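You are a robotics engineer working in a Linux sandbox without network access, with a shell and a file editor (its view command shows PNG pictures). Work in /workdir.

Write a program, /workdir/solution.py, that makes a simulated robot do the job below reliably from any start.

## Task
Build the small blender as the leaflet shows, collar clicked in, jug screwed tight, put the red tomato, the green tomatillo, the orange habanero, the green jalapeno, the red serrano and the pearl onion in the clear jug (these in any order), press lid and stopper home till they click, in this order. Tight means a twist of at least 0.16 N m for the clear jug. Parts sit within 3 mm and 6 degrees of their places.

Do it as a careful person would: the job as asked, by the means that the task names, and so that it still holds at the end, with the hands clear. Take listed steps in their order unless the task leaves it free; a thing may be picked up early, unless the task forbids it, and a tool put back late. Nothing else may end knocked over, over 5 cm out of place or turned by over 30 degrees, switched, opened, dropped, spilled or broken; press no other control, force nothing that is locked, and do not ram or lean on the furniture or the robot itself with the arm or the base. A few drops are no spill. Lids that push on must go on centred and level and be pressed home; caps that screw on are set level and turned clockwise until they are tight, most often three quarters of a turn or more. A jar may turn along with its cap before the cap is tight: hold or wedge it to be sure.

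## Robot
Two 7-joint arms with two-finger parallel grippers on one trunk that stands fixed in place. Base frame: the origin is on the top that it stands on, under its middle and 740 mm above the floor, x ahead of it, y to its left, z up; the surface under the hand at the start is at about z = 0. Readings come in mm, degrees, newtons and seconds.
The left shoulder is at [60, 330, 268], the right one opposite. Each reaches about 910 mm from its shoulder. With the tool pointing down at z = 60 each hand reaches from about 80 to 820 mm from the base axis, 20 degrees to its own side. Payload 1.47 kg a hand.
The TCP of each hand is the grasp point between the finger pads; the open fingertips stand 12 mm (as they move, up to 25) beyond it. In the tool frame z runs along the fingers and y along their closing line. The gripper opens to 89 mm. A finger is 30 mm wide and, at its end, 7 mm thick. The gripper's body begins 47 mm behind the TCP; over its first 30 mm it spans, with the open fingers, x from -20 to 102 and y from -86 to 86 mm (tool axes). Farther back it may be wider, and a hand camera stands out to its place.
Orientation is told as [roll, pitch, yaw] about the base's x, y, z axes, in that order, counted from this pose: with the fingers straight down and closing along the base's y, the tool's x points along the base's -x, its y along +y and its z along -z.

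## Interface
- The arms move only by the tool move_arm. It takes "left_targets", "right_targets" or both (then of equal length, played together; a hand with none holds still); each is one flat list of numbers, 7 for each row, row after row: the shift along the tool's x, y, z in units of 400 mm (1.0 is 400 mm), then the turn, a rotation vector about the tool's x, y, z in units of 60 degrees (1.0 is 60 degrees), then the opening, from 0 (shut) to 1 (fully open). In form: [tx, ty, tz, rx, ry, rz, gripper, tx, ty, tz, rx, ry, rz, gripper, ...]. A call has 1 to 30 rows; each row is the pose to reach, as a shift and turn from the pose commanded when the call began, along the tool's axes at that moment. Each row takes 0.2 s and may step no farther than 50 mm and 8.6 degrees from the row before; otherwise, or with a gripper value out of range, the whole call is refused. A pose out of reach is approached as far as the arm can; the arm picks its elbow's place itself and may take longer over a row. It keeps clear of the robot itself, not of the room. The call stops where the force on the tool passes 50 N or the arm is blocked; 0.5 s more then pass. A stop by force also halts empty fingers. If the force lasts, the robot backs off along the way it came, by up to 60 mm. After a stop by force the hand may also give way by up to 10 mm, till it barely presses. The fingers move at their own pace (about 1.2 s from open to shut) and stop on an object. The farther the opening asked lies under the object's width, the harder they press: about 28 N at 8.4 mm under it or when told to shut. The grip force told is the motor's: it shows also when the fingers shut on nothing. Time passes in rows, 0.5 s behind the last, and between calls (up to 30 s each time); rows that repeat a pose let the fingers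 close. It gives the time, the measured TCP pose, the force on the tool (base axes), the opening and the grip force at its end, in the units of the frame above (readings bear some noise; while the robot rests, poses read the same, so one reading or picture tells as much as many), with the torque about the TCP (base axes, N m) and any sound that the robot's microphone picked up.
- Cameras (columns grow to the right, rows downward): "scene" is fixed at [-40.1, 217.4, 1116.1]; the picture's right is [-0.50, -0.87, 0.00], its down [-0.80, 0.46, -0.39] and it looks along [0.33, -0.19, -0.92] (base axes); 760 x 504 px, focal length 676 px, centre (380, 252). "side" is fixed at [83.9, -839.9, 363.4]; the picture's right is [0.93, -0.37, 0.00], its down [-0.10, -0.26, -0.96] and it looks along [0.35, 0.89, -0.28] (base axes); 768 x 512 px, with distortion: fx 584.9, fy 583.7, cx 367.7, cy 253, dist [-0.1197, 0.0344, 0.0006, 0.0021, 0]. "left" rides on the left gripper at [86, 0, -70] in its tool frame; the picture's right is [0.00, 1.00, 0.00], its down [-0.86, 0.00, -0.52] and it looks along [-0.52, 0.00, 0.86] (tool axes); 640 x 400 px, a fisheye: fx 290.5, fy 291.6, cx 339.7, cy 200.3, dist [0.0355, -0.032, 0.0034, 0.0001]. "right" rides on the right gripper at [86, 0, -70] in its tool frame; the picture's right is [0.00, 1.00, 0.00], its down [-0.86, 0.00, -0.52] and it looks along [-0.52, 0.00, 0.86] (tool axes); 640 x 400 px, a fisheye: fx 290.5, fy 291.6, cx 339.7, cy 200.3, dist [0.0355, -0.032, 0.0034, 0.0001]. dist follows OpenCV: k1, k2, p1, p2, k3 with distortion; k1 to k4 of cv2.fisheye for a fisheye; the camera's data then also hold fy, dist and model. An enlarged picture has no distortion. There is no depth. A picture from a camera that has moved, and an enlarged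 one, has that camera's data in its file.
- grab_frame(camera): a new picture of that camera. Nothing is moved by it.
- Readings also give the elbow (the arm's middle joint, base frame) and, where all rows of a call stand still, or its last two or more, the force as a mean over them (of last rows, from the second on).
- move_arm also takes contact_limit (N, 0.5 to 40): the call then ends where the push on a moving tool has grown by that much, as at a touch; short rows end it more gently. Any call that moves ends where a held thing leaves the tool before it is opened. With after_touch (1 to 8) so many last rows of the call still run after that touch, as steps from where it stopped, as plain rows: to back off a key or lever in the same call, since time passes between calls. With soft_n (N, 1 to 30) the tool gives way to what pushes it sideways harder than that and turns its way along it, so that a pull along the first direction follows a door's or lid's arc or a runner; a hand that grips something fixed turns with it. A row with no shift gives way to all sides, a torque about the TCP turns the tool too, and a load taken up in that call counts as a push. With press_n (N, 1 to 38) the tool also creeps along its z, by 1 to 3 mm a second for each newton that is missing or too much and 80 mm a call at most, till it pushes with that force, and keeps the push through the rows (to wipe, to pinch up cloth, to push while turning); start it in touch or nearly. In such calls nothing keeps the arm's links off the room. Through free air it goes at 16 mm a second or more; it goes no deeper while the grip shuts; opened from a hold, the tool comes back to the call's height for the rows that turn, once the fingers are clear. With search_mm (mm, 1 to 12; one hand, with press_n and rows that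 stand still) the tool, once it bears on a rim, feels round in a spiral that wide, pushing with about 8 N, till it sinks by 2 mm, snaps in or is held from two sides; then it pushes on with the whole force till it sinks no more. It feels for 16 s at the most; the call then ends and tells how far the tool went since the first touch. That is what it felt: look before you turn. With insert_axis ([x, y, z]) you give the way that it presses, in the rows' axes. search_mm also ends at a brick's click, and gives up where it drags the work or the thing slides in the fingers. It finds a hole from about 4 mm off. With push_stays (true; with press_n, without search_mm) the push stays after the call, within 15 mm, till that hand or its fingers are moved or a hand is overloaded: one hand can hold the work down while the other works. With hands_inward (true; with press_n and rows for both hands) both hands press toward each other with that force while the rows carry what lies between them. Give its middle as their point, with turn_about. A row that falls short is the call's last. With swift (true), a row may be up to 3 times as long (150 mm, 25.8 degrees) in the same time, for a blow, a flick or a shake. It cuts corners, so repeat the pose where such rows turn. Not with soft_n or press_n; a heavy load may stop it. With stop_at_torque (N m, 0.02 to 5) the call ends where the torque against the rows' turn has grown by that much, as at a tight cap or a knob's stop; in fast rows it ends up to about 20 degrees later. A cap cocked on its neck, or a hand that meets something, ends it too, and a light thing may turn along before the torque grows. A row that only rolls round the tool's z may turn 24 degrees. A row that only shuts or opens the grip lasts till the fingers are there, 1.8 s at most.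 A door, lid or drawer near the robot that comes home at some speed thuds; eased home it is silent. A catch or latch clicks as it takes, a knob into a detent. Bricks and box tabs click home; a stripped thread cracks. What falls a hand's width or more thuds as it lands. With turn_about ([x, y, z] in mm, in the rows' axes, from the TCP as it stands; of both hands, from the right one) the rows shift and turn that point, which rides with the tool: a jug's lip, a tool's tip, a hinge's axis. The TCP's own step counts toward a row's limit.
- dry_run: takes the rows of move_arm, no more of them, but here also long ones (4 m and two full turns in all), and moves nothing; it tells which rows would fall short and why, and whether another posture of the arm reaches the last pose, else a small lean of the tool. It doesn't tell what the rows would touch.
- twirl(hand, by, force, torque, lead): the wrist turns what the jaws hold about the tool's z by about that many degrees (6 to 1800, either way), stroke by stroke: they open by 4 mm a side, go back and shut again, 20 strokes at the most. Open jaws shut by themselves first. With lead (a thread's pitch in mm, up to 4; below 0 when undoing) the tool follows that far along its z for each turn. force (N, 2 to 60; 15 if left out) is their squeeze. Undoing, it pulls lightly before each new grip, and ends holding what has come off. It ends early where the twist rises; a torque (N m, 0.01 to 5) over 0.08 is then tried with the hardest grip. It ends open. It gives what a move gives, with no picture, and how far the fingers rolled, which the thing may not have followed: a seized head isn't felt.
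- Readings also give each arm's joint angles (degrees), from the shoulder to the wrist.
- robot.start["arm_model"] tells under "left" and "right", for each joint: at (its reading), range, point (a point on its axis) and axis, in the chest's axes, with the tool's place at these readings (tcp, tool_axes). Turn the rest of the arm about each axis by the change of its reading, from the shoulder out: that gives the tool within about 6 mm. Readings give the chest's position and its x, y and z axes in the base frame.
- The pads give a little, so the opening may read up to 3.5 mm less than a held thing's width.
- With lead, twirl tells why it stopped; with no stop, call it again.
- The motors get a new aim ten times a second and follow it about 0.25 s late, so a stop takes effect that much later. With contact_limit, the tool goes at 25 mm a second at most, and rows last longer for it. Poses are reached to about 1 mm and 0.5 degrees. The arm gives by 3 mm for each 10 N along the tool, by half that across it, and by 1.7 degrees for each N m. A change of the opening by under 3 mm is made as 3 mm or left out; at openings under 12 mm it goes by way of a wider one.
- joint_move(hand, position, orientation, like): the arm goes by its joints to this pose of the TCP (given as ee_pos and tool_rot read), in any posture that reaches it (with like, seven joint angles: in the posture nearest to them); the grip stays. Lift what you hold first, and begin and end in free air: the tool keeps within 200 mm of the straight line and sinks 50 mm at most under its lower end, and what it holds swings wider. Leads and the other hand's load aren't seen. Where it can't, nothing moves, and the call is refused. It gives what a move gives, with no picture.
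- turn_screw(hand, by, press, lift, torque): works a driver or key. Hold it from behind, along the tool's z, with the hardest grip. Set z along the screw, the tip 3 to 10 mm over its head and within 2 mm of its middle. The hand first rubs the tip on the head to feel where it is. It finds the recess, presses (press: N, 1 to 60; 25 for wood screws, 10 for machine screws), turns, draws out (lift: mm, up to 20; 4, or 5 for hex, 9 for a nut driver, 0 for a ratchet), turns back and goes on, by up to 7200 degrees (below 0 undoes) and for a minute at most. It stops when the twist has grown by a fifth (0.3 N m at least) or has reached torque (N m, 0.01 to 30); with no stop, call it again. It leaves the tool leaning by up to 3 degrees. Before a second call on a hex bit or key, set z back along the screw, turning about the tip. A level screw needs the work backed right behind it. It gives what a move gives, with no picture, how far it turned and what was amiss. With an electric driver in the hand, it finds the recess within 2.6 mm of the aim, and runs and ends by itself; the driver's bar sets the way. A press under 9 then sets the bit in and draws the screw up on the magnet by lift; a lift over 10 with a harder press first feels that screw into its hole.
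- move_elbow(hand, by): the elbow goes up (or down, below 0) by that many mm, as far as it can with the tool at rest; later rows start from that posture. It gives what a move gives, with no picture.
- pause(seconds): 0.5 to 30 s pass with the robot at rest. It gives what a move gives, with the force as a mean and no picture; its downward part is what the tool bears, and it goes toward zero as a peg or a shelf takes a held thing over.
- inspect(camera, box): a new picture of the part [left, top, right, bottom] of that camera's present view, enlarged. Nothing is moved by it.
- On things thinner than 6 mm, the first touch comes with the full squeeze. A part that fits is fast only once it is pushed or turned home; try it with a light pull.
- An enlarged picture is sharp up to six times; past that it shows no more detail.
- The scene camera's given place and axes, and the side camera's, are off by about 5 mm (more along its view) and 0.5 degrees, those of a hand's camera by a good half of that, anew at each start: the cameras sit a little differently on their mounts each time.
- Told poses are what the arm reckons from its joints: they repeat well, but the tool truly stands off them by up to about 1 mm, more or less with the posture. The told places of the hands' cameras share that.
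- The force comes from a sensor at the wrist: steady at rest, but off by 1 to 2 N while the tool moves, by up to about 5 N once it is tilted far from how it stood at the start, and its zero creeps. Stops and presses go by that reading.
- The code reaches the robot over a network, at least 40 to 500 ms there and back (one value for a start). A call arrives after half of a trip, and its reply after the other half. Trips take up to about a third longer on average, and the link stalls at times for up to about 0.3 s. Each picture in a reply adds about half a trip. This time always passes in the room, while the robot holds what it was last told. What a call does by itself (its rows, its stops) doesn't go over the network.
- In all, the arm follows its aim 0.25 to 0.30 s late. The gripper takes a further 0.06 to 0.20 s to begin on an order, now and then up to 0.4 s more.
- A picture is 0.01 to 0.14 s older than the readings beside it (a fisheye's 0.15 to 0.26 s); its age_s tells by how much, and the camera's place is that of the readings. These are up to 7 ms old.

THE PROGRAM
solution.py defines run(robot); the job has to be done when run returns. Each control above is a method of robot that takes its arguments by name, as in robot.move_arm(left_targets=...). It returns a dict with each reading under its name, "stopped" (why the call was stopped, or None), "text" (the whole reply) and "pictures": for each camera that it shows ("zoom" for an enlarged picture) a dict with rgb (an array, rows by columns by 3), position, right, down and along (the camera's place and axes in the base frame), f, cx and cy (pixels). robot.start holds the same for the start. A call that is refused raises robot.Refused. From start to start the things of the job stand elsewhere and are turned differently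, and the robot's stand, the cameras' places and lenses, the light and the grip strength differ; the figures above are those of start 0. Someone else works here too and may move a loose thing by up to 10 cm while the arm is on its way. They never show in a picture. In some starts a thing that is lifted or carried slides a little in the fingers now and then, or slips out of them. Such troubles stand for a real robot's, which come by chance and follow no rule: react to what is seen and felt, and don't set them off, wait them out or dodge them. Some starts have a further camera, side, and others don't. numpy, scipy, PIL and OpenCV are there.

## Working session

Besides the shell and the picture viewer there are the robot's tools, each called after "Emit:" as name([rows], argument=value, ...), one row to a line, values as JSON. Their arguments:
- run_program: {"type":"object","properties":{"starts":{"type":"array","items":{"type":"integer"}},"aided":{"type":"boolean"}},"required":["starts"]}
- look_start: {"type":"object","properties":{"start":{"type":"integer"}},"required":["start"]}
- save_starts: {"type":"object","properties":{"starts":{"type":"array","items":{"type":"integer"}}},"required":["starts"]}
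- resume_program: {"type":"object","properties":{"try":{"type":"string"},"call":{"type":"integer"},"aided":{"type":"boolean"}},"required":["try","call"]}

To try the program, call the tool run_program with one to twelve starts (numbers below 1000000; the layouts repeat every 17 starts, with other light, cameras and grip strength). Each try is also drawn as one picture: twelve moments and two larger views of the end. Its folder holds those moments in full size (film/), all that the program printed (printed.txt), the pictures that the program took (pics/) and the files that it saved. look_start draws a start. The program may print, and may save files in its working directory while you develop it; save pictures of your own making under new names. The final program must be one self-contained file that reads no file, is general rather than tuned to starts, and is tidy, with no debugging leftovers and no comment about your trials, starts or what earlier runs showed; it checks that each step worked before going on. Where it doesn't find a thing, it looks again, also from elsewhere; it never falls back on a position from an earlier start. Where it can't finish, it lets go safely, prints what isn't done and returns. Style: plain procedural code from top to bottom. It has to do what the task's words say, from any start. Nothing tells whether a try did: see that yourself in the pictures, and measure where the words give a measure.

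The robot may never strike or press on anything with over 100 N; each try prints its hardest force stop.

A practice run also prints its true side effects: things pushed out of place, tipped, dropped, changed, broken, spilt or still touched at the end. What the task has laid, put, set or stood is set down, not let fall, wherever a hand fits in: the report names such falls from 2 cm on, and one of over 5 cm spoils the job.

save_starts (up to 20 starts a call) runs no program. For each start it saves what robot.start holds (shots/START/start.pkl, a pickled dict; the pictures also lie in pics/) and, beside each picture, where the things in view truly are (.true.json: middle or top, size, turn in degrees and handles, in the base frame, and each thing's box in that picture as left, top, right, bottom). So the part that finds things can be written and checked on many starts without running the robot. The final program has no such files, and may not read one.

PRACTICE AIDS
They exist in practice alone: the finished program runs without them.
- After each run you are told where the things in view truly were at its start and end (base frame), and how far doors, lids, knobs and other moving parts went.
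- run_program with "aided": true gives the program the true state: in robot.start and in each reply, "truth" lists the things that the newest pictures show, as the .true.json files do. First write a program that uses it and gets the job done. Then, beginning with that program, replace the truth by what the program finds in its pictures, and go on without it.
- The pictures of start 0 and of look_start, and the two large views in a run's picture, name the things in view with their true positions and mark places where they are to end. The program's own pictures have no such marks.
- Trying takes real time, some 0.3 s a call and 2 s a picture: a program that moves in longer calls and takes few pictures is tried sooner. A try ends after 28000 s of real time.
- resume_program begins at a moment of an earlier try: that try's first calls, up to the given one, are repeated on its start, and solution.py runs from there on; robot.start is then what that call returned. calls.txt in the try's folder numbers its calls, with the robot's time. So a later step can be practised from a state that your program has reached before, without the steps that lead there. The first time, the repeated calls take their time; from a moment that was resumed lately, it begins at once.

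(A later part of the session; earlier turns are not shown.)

```bash
cd /workdir && wc -l src/*.py && cat src/f_pick.py
```

```text
  452 src/a_base.py
   47 src/b_view.py
  229 src/c_edges.py
  134 src/d_spot.py
  344 src/e_sight.py
  288 src/f_pick.py
  275 src/g_place.py
   92 src/h_run.py
 1861 total


# ---------------------------------------------------------------- picking up

# How high on a thing the fingertips go, its width there, and the opening to come with.
GRIPS = {
    "motor": (94.5, 76, FULL_OPENING),
    "collar": (13, 58, 72), "rotor": (26, 13, 30), "gasket": (-5, 5.7, 14), "jug": (0, 9.3, 36),
    "lid": (14, 45.3, 62), "stopper": (13, 37, 54), "tomato": (3, 39.5, 60), "tomatillo": (3, 34.6, 56),
    "onion": (3, 33, 54), "habanero": (2, 27.3, 50), "jalapeno": (1, 19.6, 44), "serrano": (1, 14.6, 40),
}

# Height and width of the diameter across which a fallen part is taken, and the tilt up to which it counts as standing.
WAISTS = {"collar": (11, 58, 14), "rotor": (12, 48, 36), "stopper": (15, 37, 10)}


def grips(name):
    """The tool poses, in a thing's frame, by which it can be held, each with a cost.

    The jug is pinched by its rim, the gasket by its wall with the fingers' corners down between the ribs.
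    """
    height, width, _ = GRIPS[name]
    if name == "jug":
        rim = shift(48, 0, 149) @ turn(Y, 6.5) @ shift(0, 0, -4)
        return [(turn(Z, around) @ rim @ turn(X, lean) @ downward(heading),
                 ((abs(lean) - 45) / 10) ** 2 + 3 * (lean * heading > 0))
                for around in range(40, 321, 10) for lean in (-55, -45, -35, 35, 45, 55) for heading in (90, -90)]
    if name == "gasket":
        on_ribs, corner = things[name][2, 3] > 11, shift(15, 0, -tip_reach(width))
        return [(turn(Z, heading) @ shift(0, side * 21.3, height) @ downward(0, pitch) @ corner,
                 (45 - pitch) / 5 + 20 * (on_ribs and heading % 180 > 0))
                for heading in range(0, 360, 20) for side in (1, -1) for pitch in (35, 45)]
    headings = (0, 180) if name in ("jalapeno", "serrano") else range(0, 360, 15)
    climb, corner = (0.22, 0) if name in VEGETABLES else (0.07, 10)
    return [(shift(0, 0, height + climb * abs(pitch)) @ downward(heading, pitch)
             @ shift(np.clip(pitch / 2, -corner, corner), 0, -tip_reach(width)), abs(pitch) / 2.5)
            for heading in headings for pitch in (0, -10, 10, -20, 20, -30, 30)]


def way_in(name, grip):
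    """The poses through which the tool comes to a grip: to look from, just short of it, and the grip."""
    pose = things[name] @ grip
    near = pose @ shift(0, 0, -45) if name == "jug" else shift(22 * things[name][:3, 2]) @ pose
    return [shift(0, 0, 80 if name == "jug" else 48) @ near, near, pose]


def ways_to_grip(name):
    """The ways to a thing, dearer where the hand would then have a hard time at the blender."""
    choices = [(grip, cost) for grip, cost in grips(name) if (things[name] @ grip)[2, 2] < -0.35]
    options = []
    for hand in HANDS:
        for grip, cost in choices:
            path = way_in(name, grip)
            askew = 0 if name == "jug" else 60 * path[-1][2, 1] ** 2
            options.append(option(hand, [above(hand, path[0]), *path], GRIPS[name][2], cost + askew, grip=grip))
    options = rank(options, [name])
    options = [way for hand in HANDS for way in [way for way in options if way["hand"] == hand][:6]]
    for way in options:
        onward = rank(ways_to_seat(name, way["hand"], np.linalg.inv(way["grip"])), [name, *state["built"]])
        way["cost"] += onward[0]["total"] if onward else np.inf
    return options


def steady_grip(hand):
    """Waits until the fingers are at rest, and gives their force."""
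    readings = []
    for _ in range(8):
        wait(hand, 2)
        readings.append((read(hand, "grip_width"), read(hand, "grasp_force")))
        if len(readings) > 2 and all(np.ptp(readings[-3:], axis=0) < (0.7, 1.5)):
            break
    return np.mean(readings[-3:], axis=0)[1]


def squeeze_gently(hand, width):
    """Closes on soft food of about that width until it is just held; a step under 3 mm needs a run-up."""
    opening = width + 1.5
    for _ in range(7):
        if state["opening"][hand] - opening < 3.1:
            set_opening(hand, opening + 5)
        set_opening(hand, opening)
        pressure = steady_grip(hand)
        if pressure > 3.3:
            break
        opening -= 3.2 if pressure < 0.7 and opening > width else max(0.5, (5 - pressure) / 2.5)


def has_hold(hand, name):
    if name in VEGETABLES:
        return read(hand, "grasp_force") > 2
    return abs(read(hand, "grip_width") - GRIPS[name][1]) < (4.5 if name == "jug" else 3)


def hangs_loose(name, hand):
    """Whether the hand has the jug and its rim has slid out to the fingertips."""
    return name == "jug" and read(hand, "grip_width") < GRIPS[name][1] - 1.6


def keep_hold(hand):
    """Closes further on food that has settled in the fingers, and raises Slipped if the hand is empty."""
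    load = state["held"][hand]
    if load[0] in VEGETABLES and read(hand, "grasp_force") < 1.5:
        state["held"][hand] = None
        set_opening(hand, state["opening"][hand] - 3.1)
        state["held"][hand] = load
    if read(hand, "grasp_force") < 1.5 or read(hand, "grip_width") < 2:
        raise Slipped


def take(name, hand, grip):
    """From above a thing, goes down, grips it and lifts it; true if the hand then has it."""
    height, width, opening = GRIPS[name]
    set_opening(hand, opening)
    _, near, pose = way_in(name, grip)
    if not settle(hand, near, 0.5):
        return False
    if name in VEGETABLES:
        touch(hand, shift(0, 0, -height - 16) @ pose)
        ground = tool(hand)[2, 3] - pose[2, 3] + 8 + height + tip_reach(width) - tip_reach(opening)
        if ground > 13:
            return False
        move(hand, shift(0, 0, ground - 8) @ pose, hold=1)
        squeeze_gently(hand, width)
    else:
        if touch(hand, pose) and np.linalg.norm((tool(hand) - pose)[:3, 3]) > {"jug": 8, "gasket": 7.5}.get(name, 3):
            return False
        set_opening(hand, 0)
    if not has_hold(hand, name):
        return False
    origin = tool(hand)
    if not (nudge(hand, 15 * Z, pace=5) and has_hold(hand, name)):
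        touch(hand, origin)
        return False
    lift(name, hand, origin)
    return True


def lift(name, hand, origin):
    """Notes that the hand holds a thing, which it gripped in that pose, and lifts it clear."""
    state["origin"] = origin
    state["held"][hand] = name, relative(origin, things.pop(name))
    nudge(hand, 110 * Z, pace=20)


def let_go(hand, opening):
    state["held"][hand] = None
    set_opening(hand, opening)


def back_off(name, hand):
    """Lets go of a thing, or of nothing after a miss, and takes the hand up."""
    let_go(hand, GRIPS[name][2])
    withdraw(hand)


def withdraw(hand):
    """Backs the empty hand out along its fingers and opens it in free air."""
    move(hand, tool(hand) @ shift(0, 0, -60), 15)
    rise(hand)
    set_opening(hand, FULL_OPENING)


def ways_to_fallen(name):
    """The ways to grip a fallen part across its level diameter, each with the pitch at which to set it down."""
    height, width, _ = WAISTS[name]
    pose, options = things[name], []
    for heading in bearing(pose[:3, 2]) + np.arange(0, 360, 15):
        ahead, aside, up = carry(turn(Z, -heading), pose[:3, 2])
        tilt = np.degrees(np.arctan2(ahead, up))
        for pitch in range(-35, 66, 10):
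            ending = np.clip(pitch + tilt, -30, 68)
            remaining = abs(pitch + tilt - ending)
            if abs(aside) > 0.15 or remaining > max(abs(tilt) - 80, 25):
                continue
            tips = shift(carry(pose, height * Z)) @ downward(heading, pitch) @ shift(0, 0, 5)
            tips[2, 3] = max(tips[2, 3], lowest(name, pose) + 15 * abs(tips[2, 0]) + 1)
            grip = tips @ shift(0, 0, -tip_reach(width))
            path = [above(hand, grip), shift(0, 0, 90) @ grip, shift(0, 0, 40) @ grip, grip]
            options += [option(hand, path, width + 30, remaining / 10 + (pitch / 30) ** 2, ending=ending)
                        for hand in HANDS]
    return options


def set_down(name, hand, pitch):
    """Sets a held part down with the hand at that pitch, at a flat place or else where it lay."""
    held, opening, options = state["held"][hand][1], read(hand, "grip_width") + 12, []
    for number, place in enumerate([*state["upset"][name], state["origin"] @ held]):
        for heading in range(0, 360, 15):
            part = downward(heading, pitch) @ held
            pose = shift((place - part @ shift(12 * Z))[:2, 3], 8 - lowest(name, part)) @ downward(heading, pitch)
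            path = [above(hand, pose, 300), shift(0, 0, 90) @ pose, shift(0, 0, 25) @ pose, pose]
            options.append(option(hand, path, opening, 8 * number))
    way = start_on(options)
    if not way:
        return put_back(hand)
    if move(hand, way["path"][1]) and move(hand, way["path"][2], 15):
        touch(hand, shift(0, 0, -11) @ way["path"][3])
    things[name] = tool(hand) @ held
    let_go(hand, opening)
    nudge(hand, 70 * Z, pace=10)
    withdraw(hand)


def turn_up(name):
    """Turns a fallen part toward upright, by as much as the hand can lean: about a quarter turn."""
    way = start_on(ways_to_fallen(name), [name])
    if not way:
        raise Trouble(f"the {name} has fallen over where no hand can turn it")
    hand, (_, high, near, grip) = way["hand"], way["path"]
    state["tried"].append(way)
    set_opening(hand, way["opening"])
    if move(hand, high) and settle(hand, near, 0.5):
        touch(hand, grip)
    if tool(hand)[2, 3] < grip[2, 3] + 4 and set_opening(hand, 0) > WAISTS[name][1] - 4:
        lift(name, hand, tool(hand))
        set_down(name, hand, way["ending"])
    else:
        set_opening(hand, way["opening"])
        withdraw(hand)


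def pick_up(name):
    """Finds a thing, stands it on its foot if it has fallen over, and lifts it; gives the hand that holds it."""
    for _ in range(8):
        locate(name)
        if name in state["upset"] and slant(things[name]) > WAISTS[name][2]:
            turn_up(name)
            continue
        way = start_on(ways_to_grip(name), [name])
        if not way:
            continue
        hand = way["hand"]
        state["tried"].append(way)
        if move(hand, way["path"][1]) and sight_closely(name, hand):
            grip = min((grip for grip, _ in grips(name)),
                       key=lambda grip: np.linalg.norm((things[name] @ grip - way["path"][-1]) * [50, 50, 50, 1]))
            if take(name, hand, grip):
                return hand
        state["missed"].append((name, middle_of(name)))
        back_off(name, hand)
    raise Trouble(f"the {name} couldn't be picked up")


def put_back(hand):
    """Sets what a hand still holds down where it came from."""
    name, held = state["held"][hand]
    hover = shift(0, 0, 40) @ state["origin"]
    try:
        if start_on([option(hand, [above(hand, hover), hover], GRIPS[name][1])]):
            move(hand, hover)
        touch(hand, placed(tool(hand), [*tool(hand)[:2, 3], state["origin"][2, 3] - 5]))
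    except Slipped:
        may_have_fallen(name, [state["origin"] @ held])
    things[name] = state["origin"] @ held
    let_go(hand, max(GRIPS[name][2], read(hand, "grip_width") + 8))
    withdraw(hand)


def awkwardness(pose):
    """By how much a place is too near to one of the shoulders or too far from it."""
    distances = [apart(pose[:, 3], shoulder(hand)) for hand in HANDS]
    return max(250 - min(distances), max(distances) - 650, 0)


def slide_back(hands):
    """If the motor unit has been put where the arms can't work on it, slides it by its socket to where it stood."""
    if awkwardness(things["motor"]) < awkwardness(state["stand"]) + 15:
        return
    by = shift((state["stand"] - things["motor"])[:2, 3], 0)
    if np.linalg.norm(by[:3, 3]) > 150 or "jug" in state["built"]:
        return
    options = []
    for grip, cost in grips("motor"):
        _, near, pose = way_in("motor", grip)
        cost += 20 * (pose[:3, 0] @ unit(by[:3, 3])) ** 2
        options += [option(hand, [above(hand, near), near, pose, by @ pose], FULL_OPENING, cost) for hand in hands]
    way = start_on(options, state["built"])
    if not way:
        return
    hand, (_, near, pose, _) = way["hand"], way["path"]
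    if settle(hand, near, 0.5) and not touch(hand, pose):
        if abs(set_opening(hand, 0) - GRIPS["motor"][1]) < 5:
            move(hand, by @ shift(0, 0, 2) @ tool(hand), 5)
            nudge(hand, -2 * Z)
            move_blender(tool(hand)[:3, 3] - pose[:3, 3])
        set_opening(hand, FULL_OPENING)
    withdraw(hand)
    find_blender([hand])
```

```bash
cd /workdir && cat src/a_base.py && cat mk.sh && cat dev/log.py && cat dev/f1.py
```

```text
"""Builds the small blender, fills it with the vegetables and closes it.

Lengths are in mm, angles in degrees and forces in N. A pose is a 4 x 4 matrix.
A part's own frame has its origin in the middle of its foot and z along its axis.
"""
import cv2
import numpy as np
from scipy import ndimage, optimize
from scipy.spatial.transform import Rotation

HANDS = ("left", "right")
X, Y, Z = np.eye(3)
FULL_OPENING = 88.8
TRAVEL_HEIGHT = 400
VEGETABLES = ("tomato", "tomatillo", "onion", "habanero", "jalapeno", "serrano")

# Cylinders round each thing, for keeping clear of it: x of the axis, radius, foot, top.
BULK = {
    "motor": [(0, 80, 0, 50), (0, 62, 0, 92), (0, 38, 0, 104)],
    "collar": [(0, 38, 0, 8), (0, 29, 0, 20)],
    "rotor": [(0, 24, 0, 20), (0, 7, 0, 37)],
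    "gasket": [(0, 24, 0, 4)],
    "jug": [(0, 25, 0, 20), (0, 46, 25, 80), (0, 52, 80, 149), (70, 12, 50, 141), (88, 9, 50, 141)],
    "lid": [(0, 57, 0, 13), (0, 23, 0, 28)],
    "stopper": [(0, 19, 0, 24)],
    "tomato": [(0, 21, 0, 36)],
    "tomatillo": [(0, 19, 0, 31)],
    "onion": [(0, 17, 0, 31)],
    "habanero": [(0, 15, 0, 30)],
    "jalapeno": [(-15, 11, 0, 20), (0, 11, 0, 20), (15, 11, 0, 20)],
    "serrano": [(-17, 9, 0, 16), (0, 9, 0, 16), (17, 9, 0, 16)],
}

state = {}
things = {}


class Trouble(Exception):
    """The job can't be carried on."""


class Slipped(Exception):
    """A hand has lost what it held."""


# ---------------------------------------------------------------- geometry

def unit(vector):
    return vector / np.linalg.norm(vector, axis=-1, keepdims=True)


def apart(point, another):
    """The level distance between two points."""
    return np.linalg.norm(point[:2] - another[:2])


def wrap(angle, period=360):
    return (angle + period / 2) % period - period / 2


def bearing(vector):
    return np.degrees(np.arctan2(vector[..., 1], vector[..., 0]))


def slant(pose):
    """The angle between a pose's z and the vertical."""
    return np.degrees(np.arccos(np.clip(pose[2, 2], -1, 1)))


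def shift(*by):
    pose = np.eye(4)
    pose[:3, 3] = np.hstack(by)
    return pose


def turn(axis, angle=1):
    pose = np.eye(4)
    pose[:3, :3] = Rotation.from_rotvec(np.multiply(axis, angle), degrees=True).as_matrix()
    return pose


def placed(pose, position):
    return shift(position - pose[:3, 3]) @ pose


def carry(pose, points):
    return np.asarray(points) @ pose[:3, :3].T + pose[:3, 3]


def relative(origin, pose):
    return np.linalg.inv(origin) @ pose


def rotation_of(pose):
    return Rotation.from_matrix(pose[..., :3, :3]).as_rotvec(degrees=True)


def between(start, end, share):
    step = relative(start, end)
    return start @ shift(share * step[:3, 3]) @ turn(rotation_of(step), share)


def downward(heading, pitch=0):
    """Fingers down, the camera's side toward heading; pitch swings the tips to that side."""
    return turn(Z, heading) @ turn(Y, -pitch) @ turn(X, 180)


def tip_reach(opening):
    """How far the fingertips stand beyond the TCP."""
    return np.sqrt(55 ** 2 - (opening / 2 - 8.9) ** 2) - 30


# ---------------------------------------------------------------- robot calls

def call(name, **arguments):
    reply = getattr(state["robot"], name)(**arguments)
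    if "left_ee_pos" in reply:
        state["reading"] = reply
        state["heard"] += str(reply.get("heard") or "")
        for hand in HANDS:
            if state["held"][hand]:
                keep_hold(hand)
    return reply


def other(hand):
    return HANDS[hand == "left"]


def read(hand, name):
    return np.array(state["reading"][f"{hand}_{name}"], float)


def tool(hand):
    pose = shift(read(hand, "ee_pos"))
    angles = Rotation.from_euler("xyz", read(hand, "tool_rot"), degrees=True)
    pose[:3, :3] = angles.as_matrix() @ np.diag([-1.0, 1, -1])
    return pose


def force(hand):
    return read(hand, "mean force" if f"{hand}_mean force" in state["reading"] else "contact_force")


def row(hand, step, opening=None):
    opening = state["opening"][hand] if opening is None else opening
    return [*step[:3, 3] / 400, *rotation_of(step) / 60, np.clip(opening / FULL_OPENING, 0, 1)]


def play(hand, rows, **options):
    """Runs the rows; true if they ran to their end."""
    reply = call("move_arm", **{f"{hand}_targets": np.ravel(rows).tolist()}, **options)
    return not reply["stopped"] and "out of reach" not in reply["text"]


def move(hand, goal, pace=40, hold=0, **options):
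    """Moves the tool straight to a pose, at most pace mm a row."""
    step = relative(tool(hand), goal)
    count = int(max(np.linalg.norm(step[:3, 3]) / pace, np.linalg.norm(rotation_of(step)) / 7)) + 1
    if count + hold > 30:
        halfway = between(tool(hand), goal, 0.5)
        return move(hand, halfway, pace, **options) and move(hand, goal, pace, hold, **options)
    shares = np.minimum(np.arange(1, count + hold + 1) / count, 1)
    return play(hand, [row(hand, between(np.eye(4), step, share)) for share in shares], **options)


def nudge(hand, by, **options):
    return move(hand, shift(by) @ tool(hand), **options)


def settle(hand, goal, within=0.3, pace=15):
    """Moves to a pose and works off what friction in the joints leaves, at the foot of a held thing or at the TCP."""
    point = state["held"][hand][1][:3, 3] if state["held"][hand] else np.zeros(3)
    for count in range(6):
        miss = carry(goal, point) - carry(tool(hand), point)
        if count and np.linalg.norm(miss) < within:
            break
        if not move(hand, goal if count < 2 else shift(miss) @ tool(hand), pace, hold=1):
            return False
    return True


def touch(hand, goal, limit=3):
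    """Creeps to a pose until the tool meets something; true if it did."""
    for _ in range(8):
        before = tool(hand)[:3, 3]
        if move(hand, goal, 4, contact_limit=limit):
            return False
        if np.linalg.norm(goal[:3, 3] - before) - np.linalg.norm(goal[:3, 3] - tool(hand)[:3, 3]) < 1:
            break
    return True


def wait(hand, rows=3, **options):
    return play(hand, [row(hand, np.eye(4))] * rows, **options)


def set_opening(hand, opening):
    state["opening"][hand] = opening
    wait(hand, 1)
    return float(read(hand, "grip_width"))


# ---------------------------------------------------------------- planning

def shoulder(hand):
    return np.add(state["arms"][hand]["point"][0], read_chest())


def read_chest():
    return np.array(state["reading"]["chest position"])


def arm_frames(hand, joints):
    """Tool poses, and the joints' places and axes, for an array of postures."""
    arm = state["arms"][hand]
    pose = np.tile(shift(read_chest()), (len(joints), 1, 1))
    points, axes = np.zeros((2, len(joints), 7, 3))
    for i, (point, axis) in enumerate(zip(np.array(arm["point"]), unit(np.array(arm["axis"])))):
        points[:, i] = pose[:, :3, :3] @ point + pose[:, :3, 3]
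        axes[:, i] = pose[:, :3, :3] @ axis
        swing = Rotation.from_rotvec(np.outer(joints[:, i] - arm["at"][i], axis), degrees=True)
        pose[:, :3, :3] = pose[:, :3, :3] @ swing.as_matrix()
        pose[:, :3, 3] = points[:, i] - pose[:, :3, :3] @ point
    end = shift(arm["tcp"])
    end[:3, :3] = np.transpose(arm["tool_axes"])
    return pose @ end, points, axes


def plain_postures(hand, poses):
    """Elbow-up postures from which to start the search for the poses."""
    side = 1 if hand == "right" else -1
    azimuth = bearing(poses[:, :3, 3] - 200 * poses[:, :3, 2] - shoulder(hand))
    heading = np.degrees(np.arctan2(poses[:, 1, 0] + poses[:, 0, 1], poses[:, 0, 0] - poses[:, 1, 1]))
    joints = np.tile([0.0, 0, 0, 110, 0, 70, 0], (len(poses), 1))
    joints[:, 0] = side * azimuth
    joints[:, 6] = np.clip(side * wrap(azimuth - heading), -160, 160)
    return joints


def solve_postures(hand, poses, joints):
    """Damped inverse kinematics; gives the postures and how far each misses its pose."""
    low, high = np.transpose(state["arms"][hand]["range"])
    for count in range(24):
        now, points, axes = arm_frames(hand, joints)
        miss = np.hstack([poses[:, :3, 3] - now[:, :3, 3], 3.5 * rotation_of(poses @ np.linalg.inv(now))])
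        size = np.linalg.norm(miss, axis=1)
        effect = np.dstack([np.cross(axes, now[:, None, :3, 3] - points), 200 * axes])
        inverse = effect @ np.linalg.inv(effect.transpose(0, 2, 1) @ effect + 100 * np.eye(6))
        relax = np.radians(joints) * [0, 0, -0.3, 0, -0.1, 0, 0] * (count < 16)
        wanted = miss * np.minimum(1, 150 / (size + 1e-6))[:, None] - np.einsum("nj,njk->nk", relax, effect)
        joints = np.clip(joints + np.degrees(relax + np.einsum("njk,nk->nj", inverse, wanted)), low + 3, high - 3)
    return joints, size


def load_balls(hand):
    """Balls round what a hand holds, in its tool's frame."""
    if not state["held"][hand]:
        return np.zeros((0, 4))
    name, held = state["held"][hand]
    return np.array([(*carry(held, (x, 0, (foot + top) / 2)), max(radius, (top - foot) / 2))
                     for x, radius, foot, top in BULK[name]])


def hand_balls(opening):
    """Balls round the fingers, the gripper, its camera and the wrist: x, y, z, radius."""
    tip, half = tip_reach(opening), opening / 2
    balls = [(x, half + 3.5, tip - 4, 4) for x in (-11, 0, 11)]
    balls += [(x, half + 7, tip - z, 8) for x in (-7, 7) for z in (20, 36)]
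    balls += [(0, 41 + 0.31 * opening, z, 17) for z in (-42, -68)] + [(0, 18, -92, 38)]
    balls += [(x, -y, z, radius) for x, y, z, radius in balls]
    return np.array(balls + [(85, 0, -78, 27), (50, 0, -110, 22), (0, 0, -150, 46), (0, 0, -205, 50)])


def clearance(balls, ignore=()):
    """The least gap between each set of balls and the table, the things on it or the sill behind the leaflet."""
    centres, radii = balls[..., :3], balls[..., 3]
    sill = min(things["leaflet"][0, 3] + 150, 685) if "leaflet" in things else 620
    gaps = np.minimum(np.where(radii > 5, centres[..., 2], np.inf), sill - centres[..., 0])
    for name in things.keys() - set(ignore):
        x, y, z = np.moveaxis(carry(np.linalg.inv(things[name]), centres), -1, 0)
        if name == "leaflet":
            gaps = np.minimum(gaps, np.max([0.58 * z - 0.81 * x, abs(y) - 220, z - 265], axis=0) - 10)
        for middle, radius, foot, top in BULK.get(name, []):
            out, over = np.hypot(x - middle, y) - radius, np.maximum(z - top, foot - z)
            gap = np.hypot(np.maximum(out, 0), np.maximum(over, 0)) + np.minimum(np.maximum(out, over), 0)
            gaps = np.minimum(gaps, gap)
    return (gaps - radii).min(-1)


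def above(hand, pose, height=TRAVEL_HEIGHT, farthest=560):
    """The pose raised to travelling height, at a distance from the shoulder that suits the arm."""
    outward = (pose[:3, 3] - 200 * pose[:3, 2] - shoulder(hand)) * [1, 1, 0]
    distance = np.linalg.norm(outward)
    inward = outward * (np.clip(distance, 260, farthest) / distance - 1)
    return shift(inward + Z * max(0, height - pose[2, 3])) @ pose


def option(hand, path, opening, cost=0, **notes):
    return dict(hand=hand, path=path, opening=opening, cost=cost + state["handicap"][hand], **notes)


def dearness(way):
    """A ranked way's cost, raised where the hand has tried before, most of all if turned alike."""
    steps = [relative(way["path"][-1], tried["path"][-1]) for tried in state["tried"] if tried["hand"] == way["hand"]]
    return way["total"] + sum(2 + 10 * np.exp(-np.sum(rotation_of(step) ** 2) / 35 ** 2)
                              for step in steps if np.linalg.norm(step[:3, 3]) < 110)


def arm_balls(hand, joints, balls):
    """Balls round the hand and then the forearm, for an array of postures with the hand's balls for each."""
    poses, points, _ = arm_frames(hand, joints)
    centres = np.einsum("nij,nbj->nbi", poses[:, :3, :3], balls[..., :3]) + poses[:, None, :3, 3]
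    forearm = np.linspace(points[:, 3], points[:, 4], 4, axis=1)
    return np.hstack([np.dstack([centres, balls[..., 3]]), np.insert(forearm, 3, 58, axis=2)])


def gap_between(balls, others):
    """The least gap between each set of balls and the others."""
    distances = np.linalg.norm(balls[..., None, :3] - others[:, :3], axis=-1)
    return (distances - balls[..., 3:] - others[:, 3]).min((-1, -2))


def column(hand, radius, top):
    return np.array([(*shoulder(hand)[:2], height, radius) for height in range(top, 0, -40)])


def arm_now(hand):
    return arm_balls(hand, read(hand, "joint angles")[None], hand_balls(state["opening"][hand])[None])[0]


def room_taken(hand):
    """Balls round an arm that the other must keep out of; an arm that isn't at work will be parked."""
    balls = column(hand, 125, 450)
    return np.vstack([balls, arm_now(hand) + [0, 0, 0, 50]]) if state["busy"] == hand else balls


def rank(options, ignore=()):
    """Sorts ways through a path of poses by posture and clearance, and drops those that won't do."""
    for hand in HANDS:
        own = [way for way in options if way["hand"] == hand]
        if not own:
            continue
        paths = np.array([way["path"] for way in own])
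        balls = np.array([hand_balls(way["opening"]) for way in own])
        low, high = np.transpose(state["arms"][hand]["range"])
        joints = plain_postures(hand, paths[:, 0])
        worst, tightest = np.zeros(len(own)), np.full(len(own), np.inf)
        for i, poses in enumerate(paths.transpose(1, 0, 2, 3)):
            joints, miss = solve_postures(hand, poses, joints)
            if i == 0:
                first = joints
            arm = arm_balls(hand, joints, balls)
            tightest = np.min([tightest, clearance(arm, ignore), gap_between(arm, room_taken(other(hand))),
                               gap_between(arm[:, :-4], column(hand, 70, 330))], axis=0)
            margin = np.minimum(joints - low, high - joints)
            stretch = np.linalg.norm(arm[:, -1, :3] - shoulder(hand), axis=1)
            strain = ((np.maximum(14 - margin, 0) / 6) ** 2).sum(1) + (np.maximum(stretch - 520, 0) / 70) ** 2
            strain += (joints[:, 2] / 35) ** 2 + (joints[:, 4] / 100) ** 2 + (joints[:, 6] / 85) ** 4
            strain += (np.maximum(20 - joints[:, 5], 0) / 20) ** 2
            worst = np.maximum(worst, np.where(miss < 1.5, strain, np.inf))
        for way, strain, gap, joints in zip(own, worst, tightest, first):
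            way["joints"] = joints
            way["total"] = way["cost"] + strain + (max(18 - gap, 0) / 6) ** 2 if gap > 0 else np.inf
    return sorted((way for way in options if way["total"] < np.inf), key=dearness)


def rise(hand, height=TRAVEL_HEIGHT):
    """Goes up to travelling height, the first stretch straight."""
    if tool(hand)[2, 3] < height - 60:
        nudge(hand, Z * min(110, height - 60 - tool(hand)[2, 3]))
    if tool(hand)[2, 3] < height - 25:
        move(hand, above(hand, tool(hand), height))


def is_clear(hand, start, end):
    """Whether the hand and its load keep clear of the room and of the other arm between two postures."""
    balls = np.vstack([hand_balls(state["opening"][hand]), load_balls(hand)])
    balls = arm_balls(hand, np.linspace(start, end, 16), np.tile(balls, (16, 1, 1)))
    margins = (clearance(balls[:, :-4]), 15), (gap_between(balls, arm_now(other(hand))), 0)
    return all(min(gaps) >= min(wanted, gaps[0], gaps[-1]) for gaps, wanted in margins)


def swing(hand, pose, joints):
    """Goes by the joints to a pose in free air; false if the way isn't clear or the robot can't."""
    if not is_clear(hand, read(hand, "joint angles"), joints):
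        return False
    angles = Rotation.from_matrix(pose[:3, :3] @ np.diag([-1.0, 1, -1])).as_euler("xyz", degrees=True)
    try:
        call("joint_move", hand=hand, position=pose[:3, 3].tolist(), orientation=angles.tolist(), like=joints.tolist())
    except state["robot"].Refused:
        return False
    return np.linalg.norm(tool(hand)[:3, 3] - pose[:3, 3]) < 10


def parking_place(hand):
    heading = 40 if hand == "left" else -40
    return placed(downward(heading), shoulder(hand) + carry(turn(Z, heading), [310, 0, 130]))


def travel(hand, pose, joints):
    """Swings to a pose, if need be by way of one that is higher and nearer to the shoulder, or of the parking place."""
    if swing(hand, pose, joints):
        return True
    postures = read(hand, "joint angles") + np.outer((0.5, 0.2, 0.8), joints - read(hand, "joint angles"))
    vias = [above(hand, via, TRAVEL_HEIGHT + 50, 330) for via in arm_frames(hand, postures)[0]]
    vias = np.array([*vias, parking_place(hand)])
    postures = np.vstack([postures, plain_postures(hand, vias[-1:])])
    for via, posture, miss in zip(vias, *solve_postures(hand, vias, postures)):
        if miss < 1.5 and is_clear(hand, posture, joints) and swing(hand, via, posture):
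            return swing(hand, pose, joints)
    return False


def park(hand):
    """Takes a hand out to its own side, clear of the work."""
    pose = parking_place(hand)
    if np.linalg.norm(tool(hand)[:3, 3] - pose[:3, 3]) > 30:
        rise(hand)
        travel(hand, pose, solve_postures(hand, pose[None], plain_postures(hand, pose[None]))[0][0])


def reaches(hand, path):
    """Asks the robot whether the hand gets through the path from where it is."""
    rows = [row(hand, relative(tool(hand), pose)) for pose in path]
    reply = call("dry_run", **{f"{hand}_targets": np.ravel(rows).tolist()})
    return not reply.get(f"{hand} hand would fall short")


def start_on(options, ignore=()):
    """Brings a hand to the start of the best way that the robot can follow, and gives that way."""
    ways = rank(options, ignore)
    for _ in range(min(8, len(ways))):
        way = ways.pop(0)
        hand, path = way["hand"], way["path"]
        if state["busy"] != other(hand):
            park(other(hand))
        rise(hand, min(TRAVEL_HEIGHT, path[0][2, 3]))
        if travel(hand, path[0], way["joints"]) and (len(path) == 1 or reaches(hand, path[1:])):
            return way
        state["tried"].append(way)
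        ways.sort(key=dearness)
    return None


def begin(robot):
    things.clear()
    state.update(robot=robot, reading=robot.start, arms=robot.start["arm_model"], heard="", built=["motor"],
                 missed=[], tried=[], upset={}, busy=None, tabs=1, held=dict.fromkeys(HANDS),
                 handicap=dict.fromkeys(HANDS, 50), opening=dict.fromkeys(HANDS, FULL_OPENING),
                 mount=dict.fromkeys(HANDS, np.eye(4)))
    state["lens"] = {hand: as_view(robot.start["pictures"][hand], hand) for hand in HANDS}
#!/bin/bash
# mk.sh [dev script]: builds solution.py from src/, with the dev helpers if a script is named
cd /workdir
if [ -z "$1" ]; then cat src/*.py > solution.py; else cat src/*.py dev/dbg.py $(for f in "$@"; do echo dev/$f.py; done) > solution.py; fi
python3 -m py_compile solution.py
# logging wrappers (dev only)
import functools,traceback
def T(): return state['reading']['time_s']
def _mid(n,P): return carry(P,[0,0,{'jug':75,'motor':92}.get(n,12)])
def _err(n,P):
    n={'blender':'motor'}.get(n,n)
    if n not in TRUE or P is None: return ''
    t=RAW[n]
    if n=='jug': return f"ctr-err {carry(P,[23,0,74.7])-t['centre']} yaw {wrap(bearing(P[:,0])-t['yaw']):.0f} tilt {slant(P):.1f}/{t['tilt']}"
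    return f"err {_mid(n,P)-_mid(n,TRUE[n])} tilt {slant(P):.1f}/{t['tilt']}"+(f" yaw {wrap(bearing(P[:,0])-t['yaw'],180):.0f}" if n in('collar','motor','jalapeno','serrano') else '')
def _tr(n):
    t=RAW.get(n); return f"TRUE {n} {t['centre']} yaw {t['yaw']} tilt {t['tilt']} z {t['foot_top_z']}" if t and 'centre' in t else ''
def logged(name,before=None,after=None):
    f=globals()[name]
    @functools.wraps(f)
    def g(*a,**k):
        TAG.append(name+' '+' '.join(x for x in a if isinstance(x,str)))
        if before: before(*a,**k)
        try: r=f(*a,**k)
        finally: tag=TAG.pop()
        if after:
            try: s=after(r,*a,**k)
            except Exception as e: s=f'logerr {e!r}'
            if s is not None: log(f"{T():6.0f} {'  '*(len(TAG)-1)}{tag}: {s}")
        return r
    globals()[name]=g
NV=[0]
def _keep(r,*a,**k):
    NV[0]+=1; keep(r,TAG[-1],no=NV[0],things={k:v.copy() for k,v in things.items()},t=T())
logged('close_view',after=_keep); logged('wide_view',after=_keep)
logged('survey',after=lambda r,*a:' '.join(f"{n[:4]}:"+','.join('%d'%np.linalg.norm((p[:3,3]-_mid(n,TRUE[n]))[:2]) for p in leads(n)[:2]) for n in sorted(state['spotted']) if n in TRUE and n!='leaflet'))
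logged('measure',after=lambda r,n,*a,**k:f"#{NV[0]} sup {r[1]:.2f} {_err(n,r[0])}")
logged('sight',after=lambda r,n,*a,**k:f"#{NV[0]} {r} {_err(n,things.get(n))}" if n in VEGETABLES or not r else None)
logged('sight_closely'); logged('sight_load'); logged('sight_blender')
logged('solve_mount',after=lambda r,*a:f"{r:.2f}")
logged('calibrate',after=lambda r,h:f"{r} {_err('motor',things['motor'])}")
def _gaps(h,p,j):
    b=np.vstack([hand_balls(state["opening"][h]), load_balls(h)]); j0=read(h,'joint angles')
    b=arm_balls(h,np.linspace(j0,j,16),np.tile(b,(16,1,1))); c,g=clearance(b[:,:-4]),gap_between(b,arm_now(other(h)))
    RAW['_g']=(g.min(),f"room {c[0]:.0f}/{c.min():.0f}/{c[-1]:.0f} arm {g[0]:.0f}/{g.min():.0f}/{g[-1]:.0f} from {j0.round().astype(int).tolist()} to {j.round().astype(int).tolist()} other {read(other(h),'joint angles').round().astype(int).tolist()}")
logged('swing',before=_gaps,after=lambda r,h,p,j:None if r and RAW['_g'][0]>25 else f"{'near' if r else 'refused'} {RAW['_g'][1]}")
logged('reaches',after=lambda r,*a:None if r else 'falls short')
logged('start_on',after=lambda r,o,*a:'NO WAY of %d'%len(o) if not r else (f"{r['hand']} total {r['total']:.1f} { {k:r[k] for k in r if k in ('yaw','pinch')} } z-axis {r['path'][-1][:3,2]} x-axis {r['path'][-1][:3,0]}" if len(r['path'])>1 else None))
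logged('take',after=lambda r,n,h,g:f"{r} w={read(h,'grip_width')} f={read(h,'grasp_force')} {_tr(n)}")
logged('touch',after=lambda r,h,g,*a:f"{r} short {tool(h)[:3,3]-g[:3,3]} F {force(h)} "+(str((tool(h)@state['held'][h][1])[:3,3]-axis_point(0))+_tr(state['held'][h][0]) if state['held'][h] else ''))
logged('orbit',after=lambda r,h,by,**k:f"{r:.0f} tw {twist(h):.2f} F {force(h).round(1)} z {tool(h)[2,3]:.1f} rel {(RAW['jug']['yaw']-RAW['motor']['yaw'])%360:.0f} m {RAW['motor']['yaw']} {RAW['motor']['centre'][:2]} foot {RAW['jug']['foot_top_z'][0]} tilt {RAW['jug']['tilt']}")
for _n in('bring','lower','catch_thread'): logged(_n,after=lambda r,*a:str(r is not None and r is not False))
logged('back_off',before=lambda n,h:log('BACKOFF',T(),n,tool(h)[:3,3],read(h,'grip_width'),read(h,'grasp_force'),_tr(n))); logged('find_blender',after=lambda r,*a:str(r)); logged('sight_gasket',after=lambda r,*a:f'z {r[2,3]:.1f} tilt {slant(r):.1f} '+_tr('gasket')); logged('feel_in',before=lambda n,h,z:RAW.__setitem__('_t',(T(),tool(h)[:3,3])),after=lambda r,n,h,z:None if T()==RAW['_t'][0] else f'{r} took {T()-RAW["_t"][0]:.0f}s by {tool(h)[:3,3]-RAW["_t"][1]} '+_tr(n)); logged('tamp_gasket',after=lambda r,*a:_tr('gasket')); logged('stroke',before=lambda h:log('offset',round(twist(h),3)),after=lambda r,*a:f'{r}'); logged('pick_up'); logged('locate')
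logged('put_in',after=lambda r,n:_tr(n)); logged('press_home',after=lambda r,n,*a:_tr(n)); logged('screw_tight',after=lambda r:_tr('jug')+_tr('gasket'))
def _snap(n):
    def b(*a,**k):
        with open('states.pkl','ab') as f: pickle.dump((n+' '+' '.join(x for x in a if isinstance(x,str)),T(),{k:v for k,v in state.items() if k not in('robot','reading')},dict(things)),f)
    return b
for _n in('fit_collar','fit_rotor','fit_gasket','fit_jug','screw_tight','add_vegetable','fit_lid','fit_stopper'): logged(_n,before=_snap(_n),after=lambda r,*a:'done '+' | '.join(_tr(n) for n in state['built'][-1:]))
def _jugerr(h):
    P=tool(h)@state['held'][h][1]
    return f"{_err('jug',P)} foot {P[:3,3]-axis_point(0)} motor {_err('motor',things['motor'])} {_tr('jug')}"
logged('sight_hanging_jug',before=lambda h:log('   before',_jugerr(h)),after=lambda r,h:f'{r} '+_jugerr(h))
logged('travel',after=lambda r,h,p,j:None if r else 'NO TRAVEL')
logged('slide_back',before=lambda h:RAW.__setitem__('_t',(T(),)),after=lambda r,*a:None if T()==RAW['_t'][0] else 'SLID '+_tr('motor'))
logged('locate_foot',after=lambda r,p,v:f'gap {r[1]:.2f} moved {r[0][:3,3]-p[:3,3]}')
logged('steady_grip',before=lambda h:RAW.__setitem__('_t',(T(),)),after=lambda r,h:f"asked {state['opening'][h]:.1f} -> {read(h,'grip_width')} f {r:.1f} in {T()-RAW['_t'][0]:.1f}s")
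_kh=keep_hold
def keep_hold(h):
    if read(h,'grasp_force')<1.5: log(f"{T():6.0f}  LOOSE",state['held'][h][0],read(h,'grip_width'),read(h,'grasp_force'),_tr(state['held'][h][0]))
    _kh(h)
logged('settle',after=lambda r,h,g,*a:f"foot {(tool(h)@state['held'][h][1])[:3,3]-axis_point(0)}" if state['held'][h] else None)
# dev: gathers pictures of tumbled parts
_grips=grips
def tumble(name,rng):
    hand=pick_up(name); o=state['origin'][:3,3]
    pitch=rng.choice([75,85,95]); z=rng.uniform(110,170)
    xy=o[:2]+rng.uniform(-25,25,2)
    opts=[]
    for h in range(0,360,15):
        P=shift(xy,z)@downward(h,pitch); opts.append(option(hand,[above(hand,P,330),P],60))
    w=start_on(opts)
    if w: move(hand,w['path'][1])
    let_go(hand,FULL_OPENING); wait(hand,10); rise(hand); wide_view(hand)
    log('TUMBLED',name,bool(w),pitch,_tr(name))
def run(robot):
    global grips
    begin(robot); get_bearings(); rng=np.random.default_rng(start_no())
    grips=lambda n:[(g,c+ (0 if np.cross(g[:3,1],g[:3,2])[2]<-0.3 else 20)) for g,c in _grips(n)]
    for name in ('collar','rotor','stopper'):
        try:
            for k in range(3):
                state['tried'].clear()
                try: tumble(name,rng)
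                except Slipped:
                    back_off(name,next(h for h in HANDS if state['held'][h]))
                p=np.array(RAW[name]['centre'],float)
                hand=look_at(p,HANDS,420); wide_view(hand); p=np.array(RAW[name]['centre'],float)
                state['spotted'][name]=[(2,shift(p))]
                if RAW[name]['tilt']>45: break
            things[name]=shift(p[:2],8)
            for aside in 0,50:
                hand=look_at(p,HANDS,420,aside)
                TAG.append('far '+name); close_view(hand,p+[*rng.uniform(-40,40,2),0],110+breadth(name)+15); TAG.pop()
            for aside,lean in (-60,5),(0,15),(60,5):
                hand=look_at(p,HANDS,190,aside,lean)
                TAG.append('near '+name); close_view(hand,p,breadth(name)+22); TAG.pop()
        except Exception: log(traceback.format_exc())
    survey()
```

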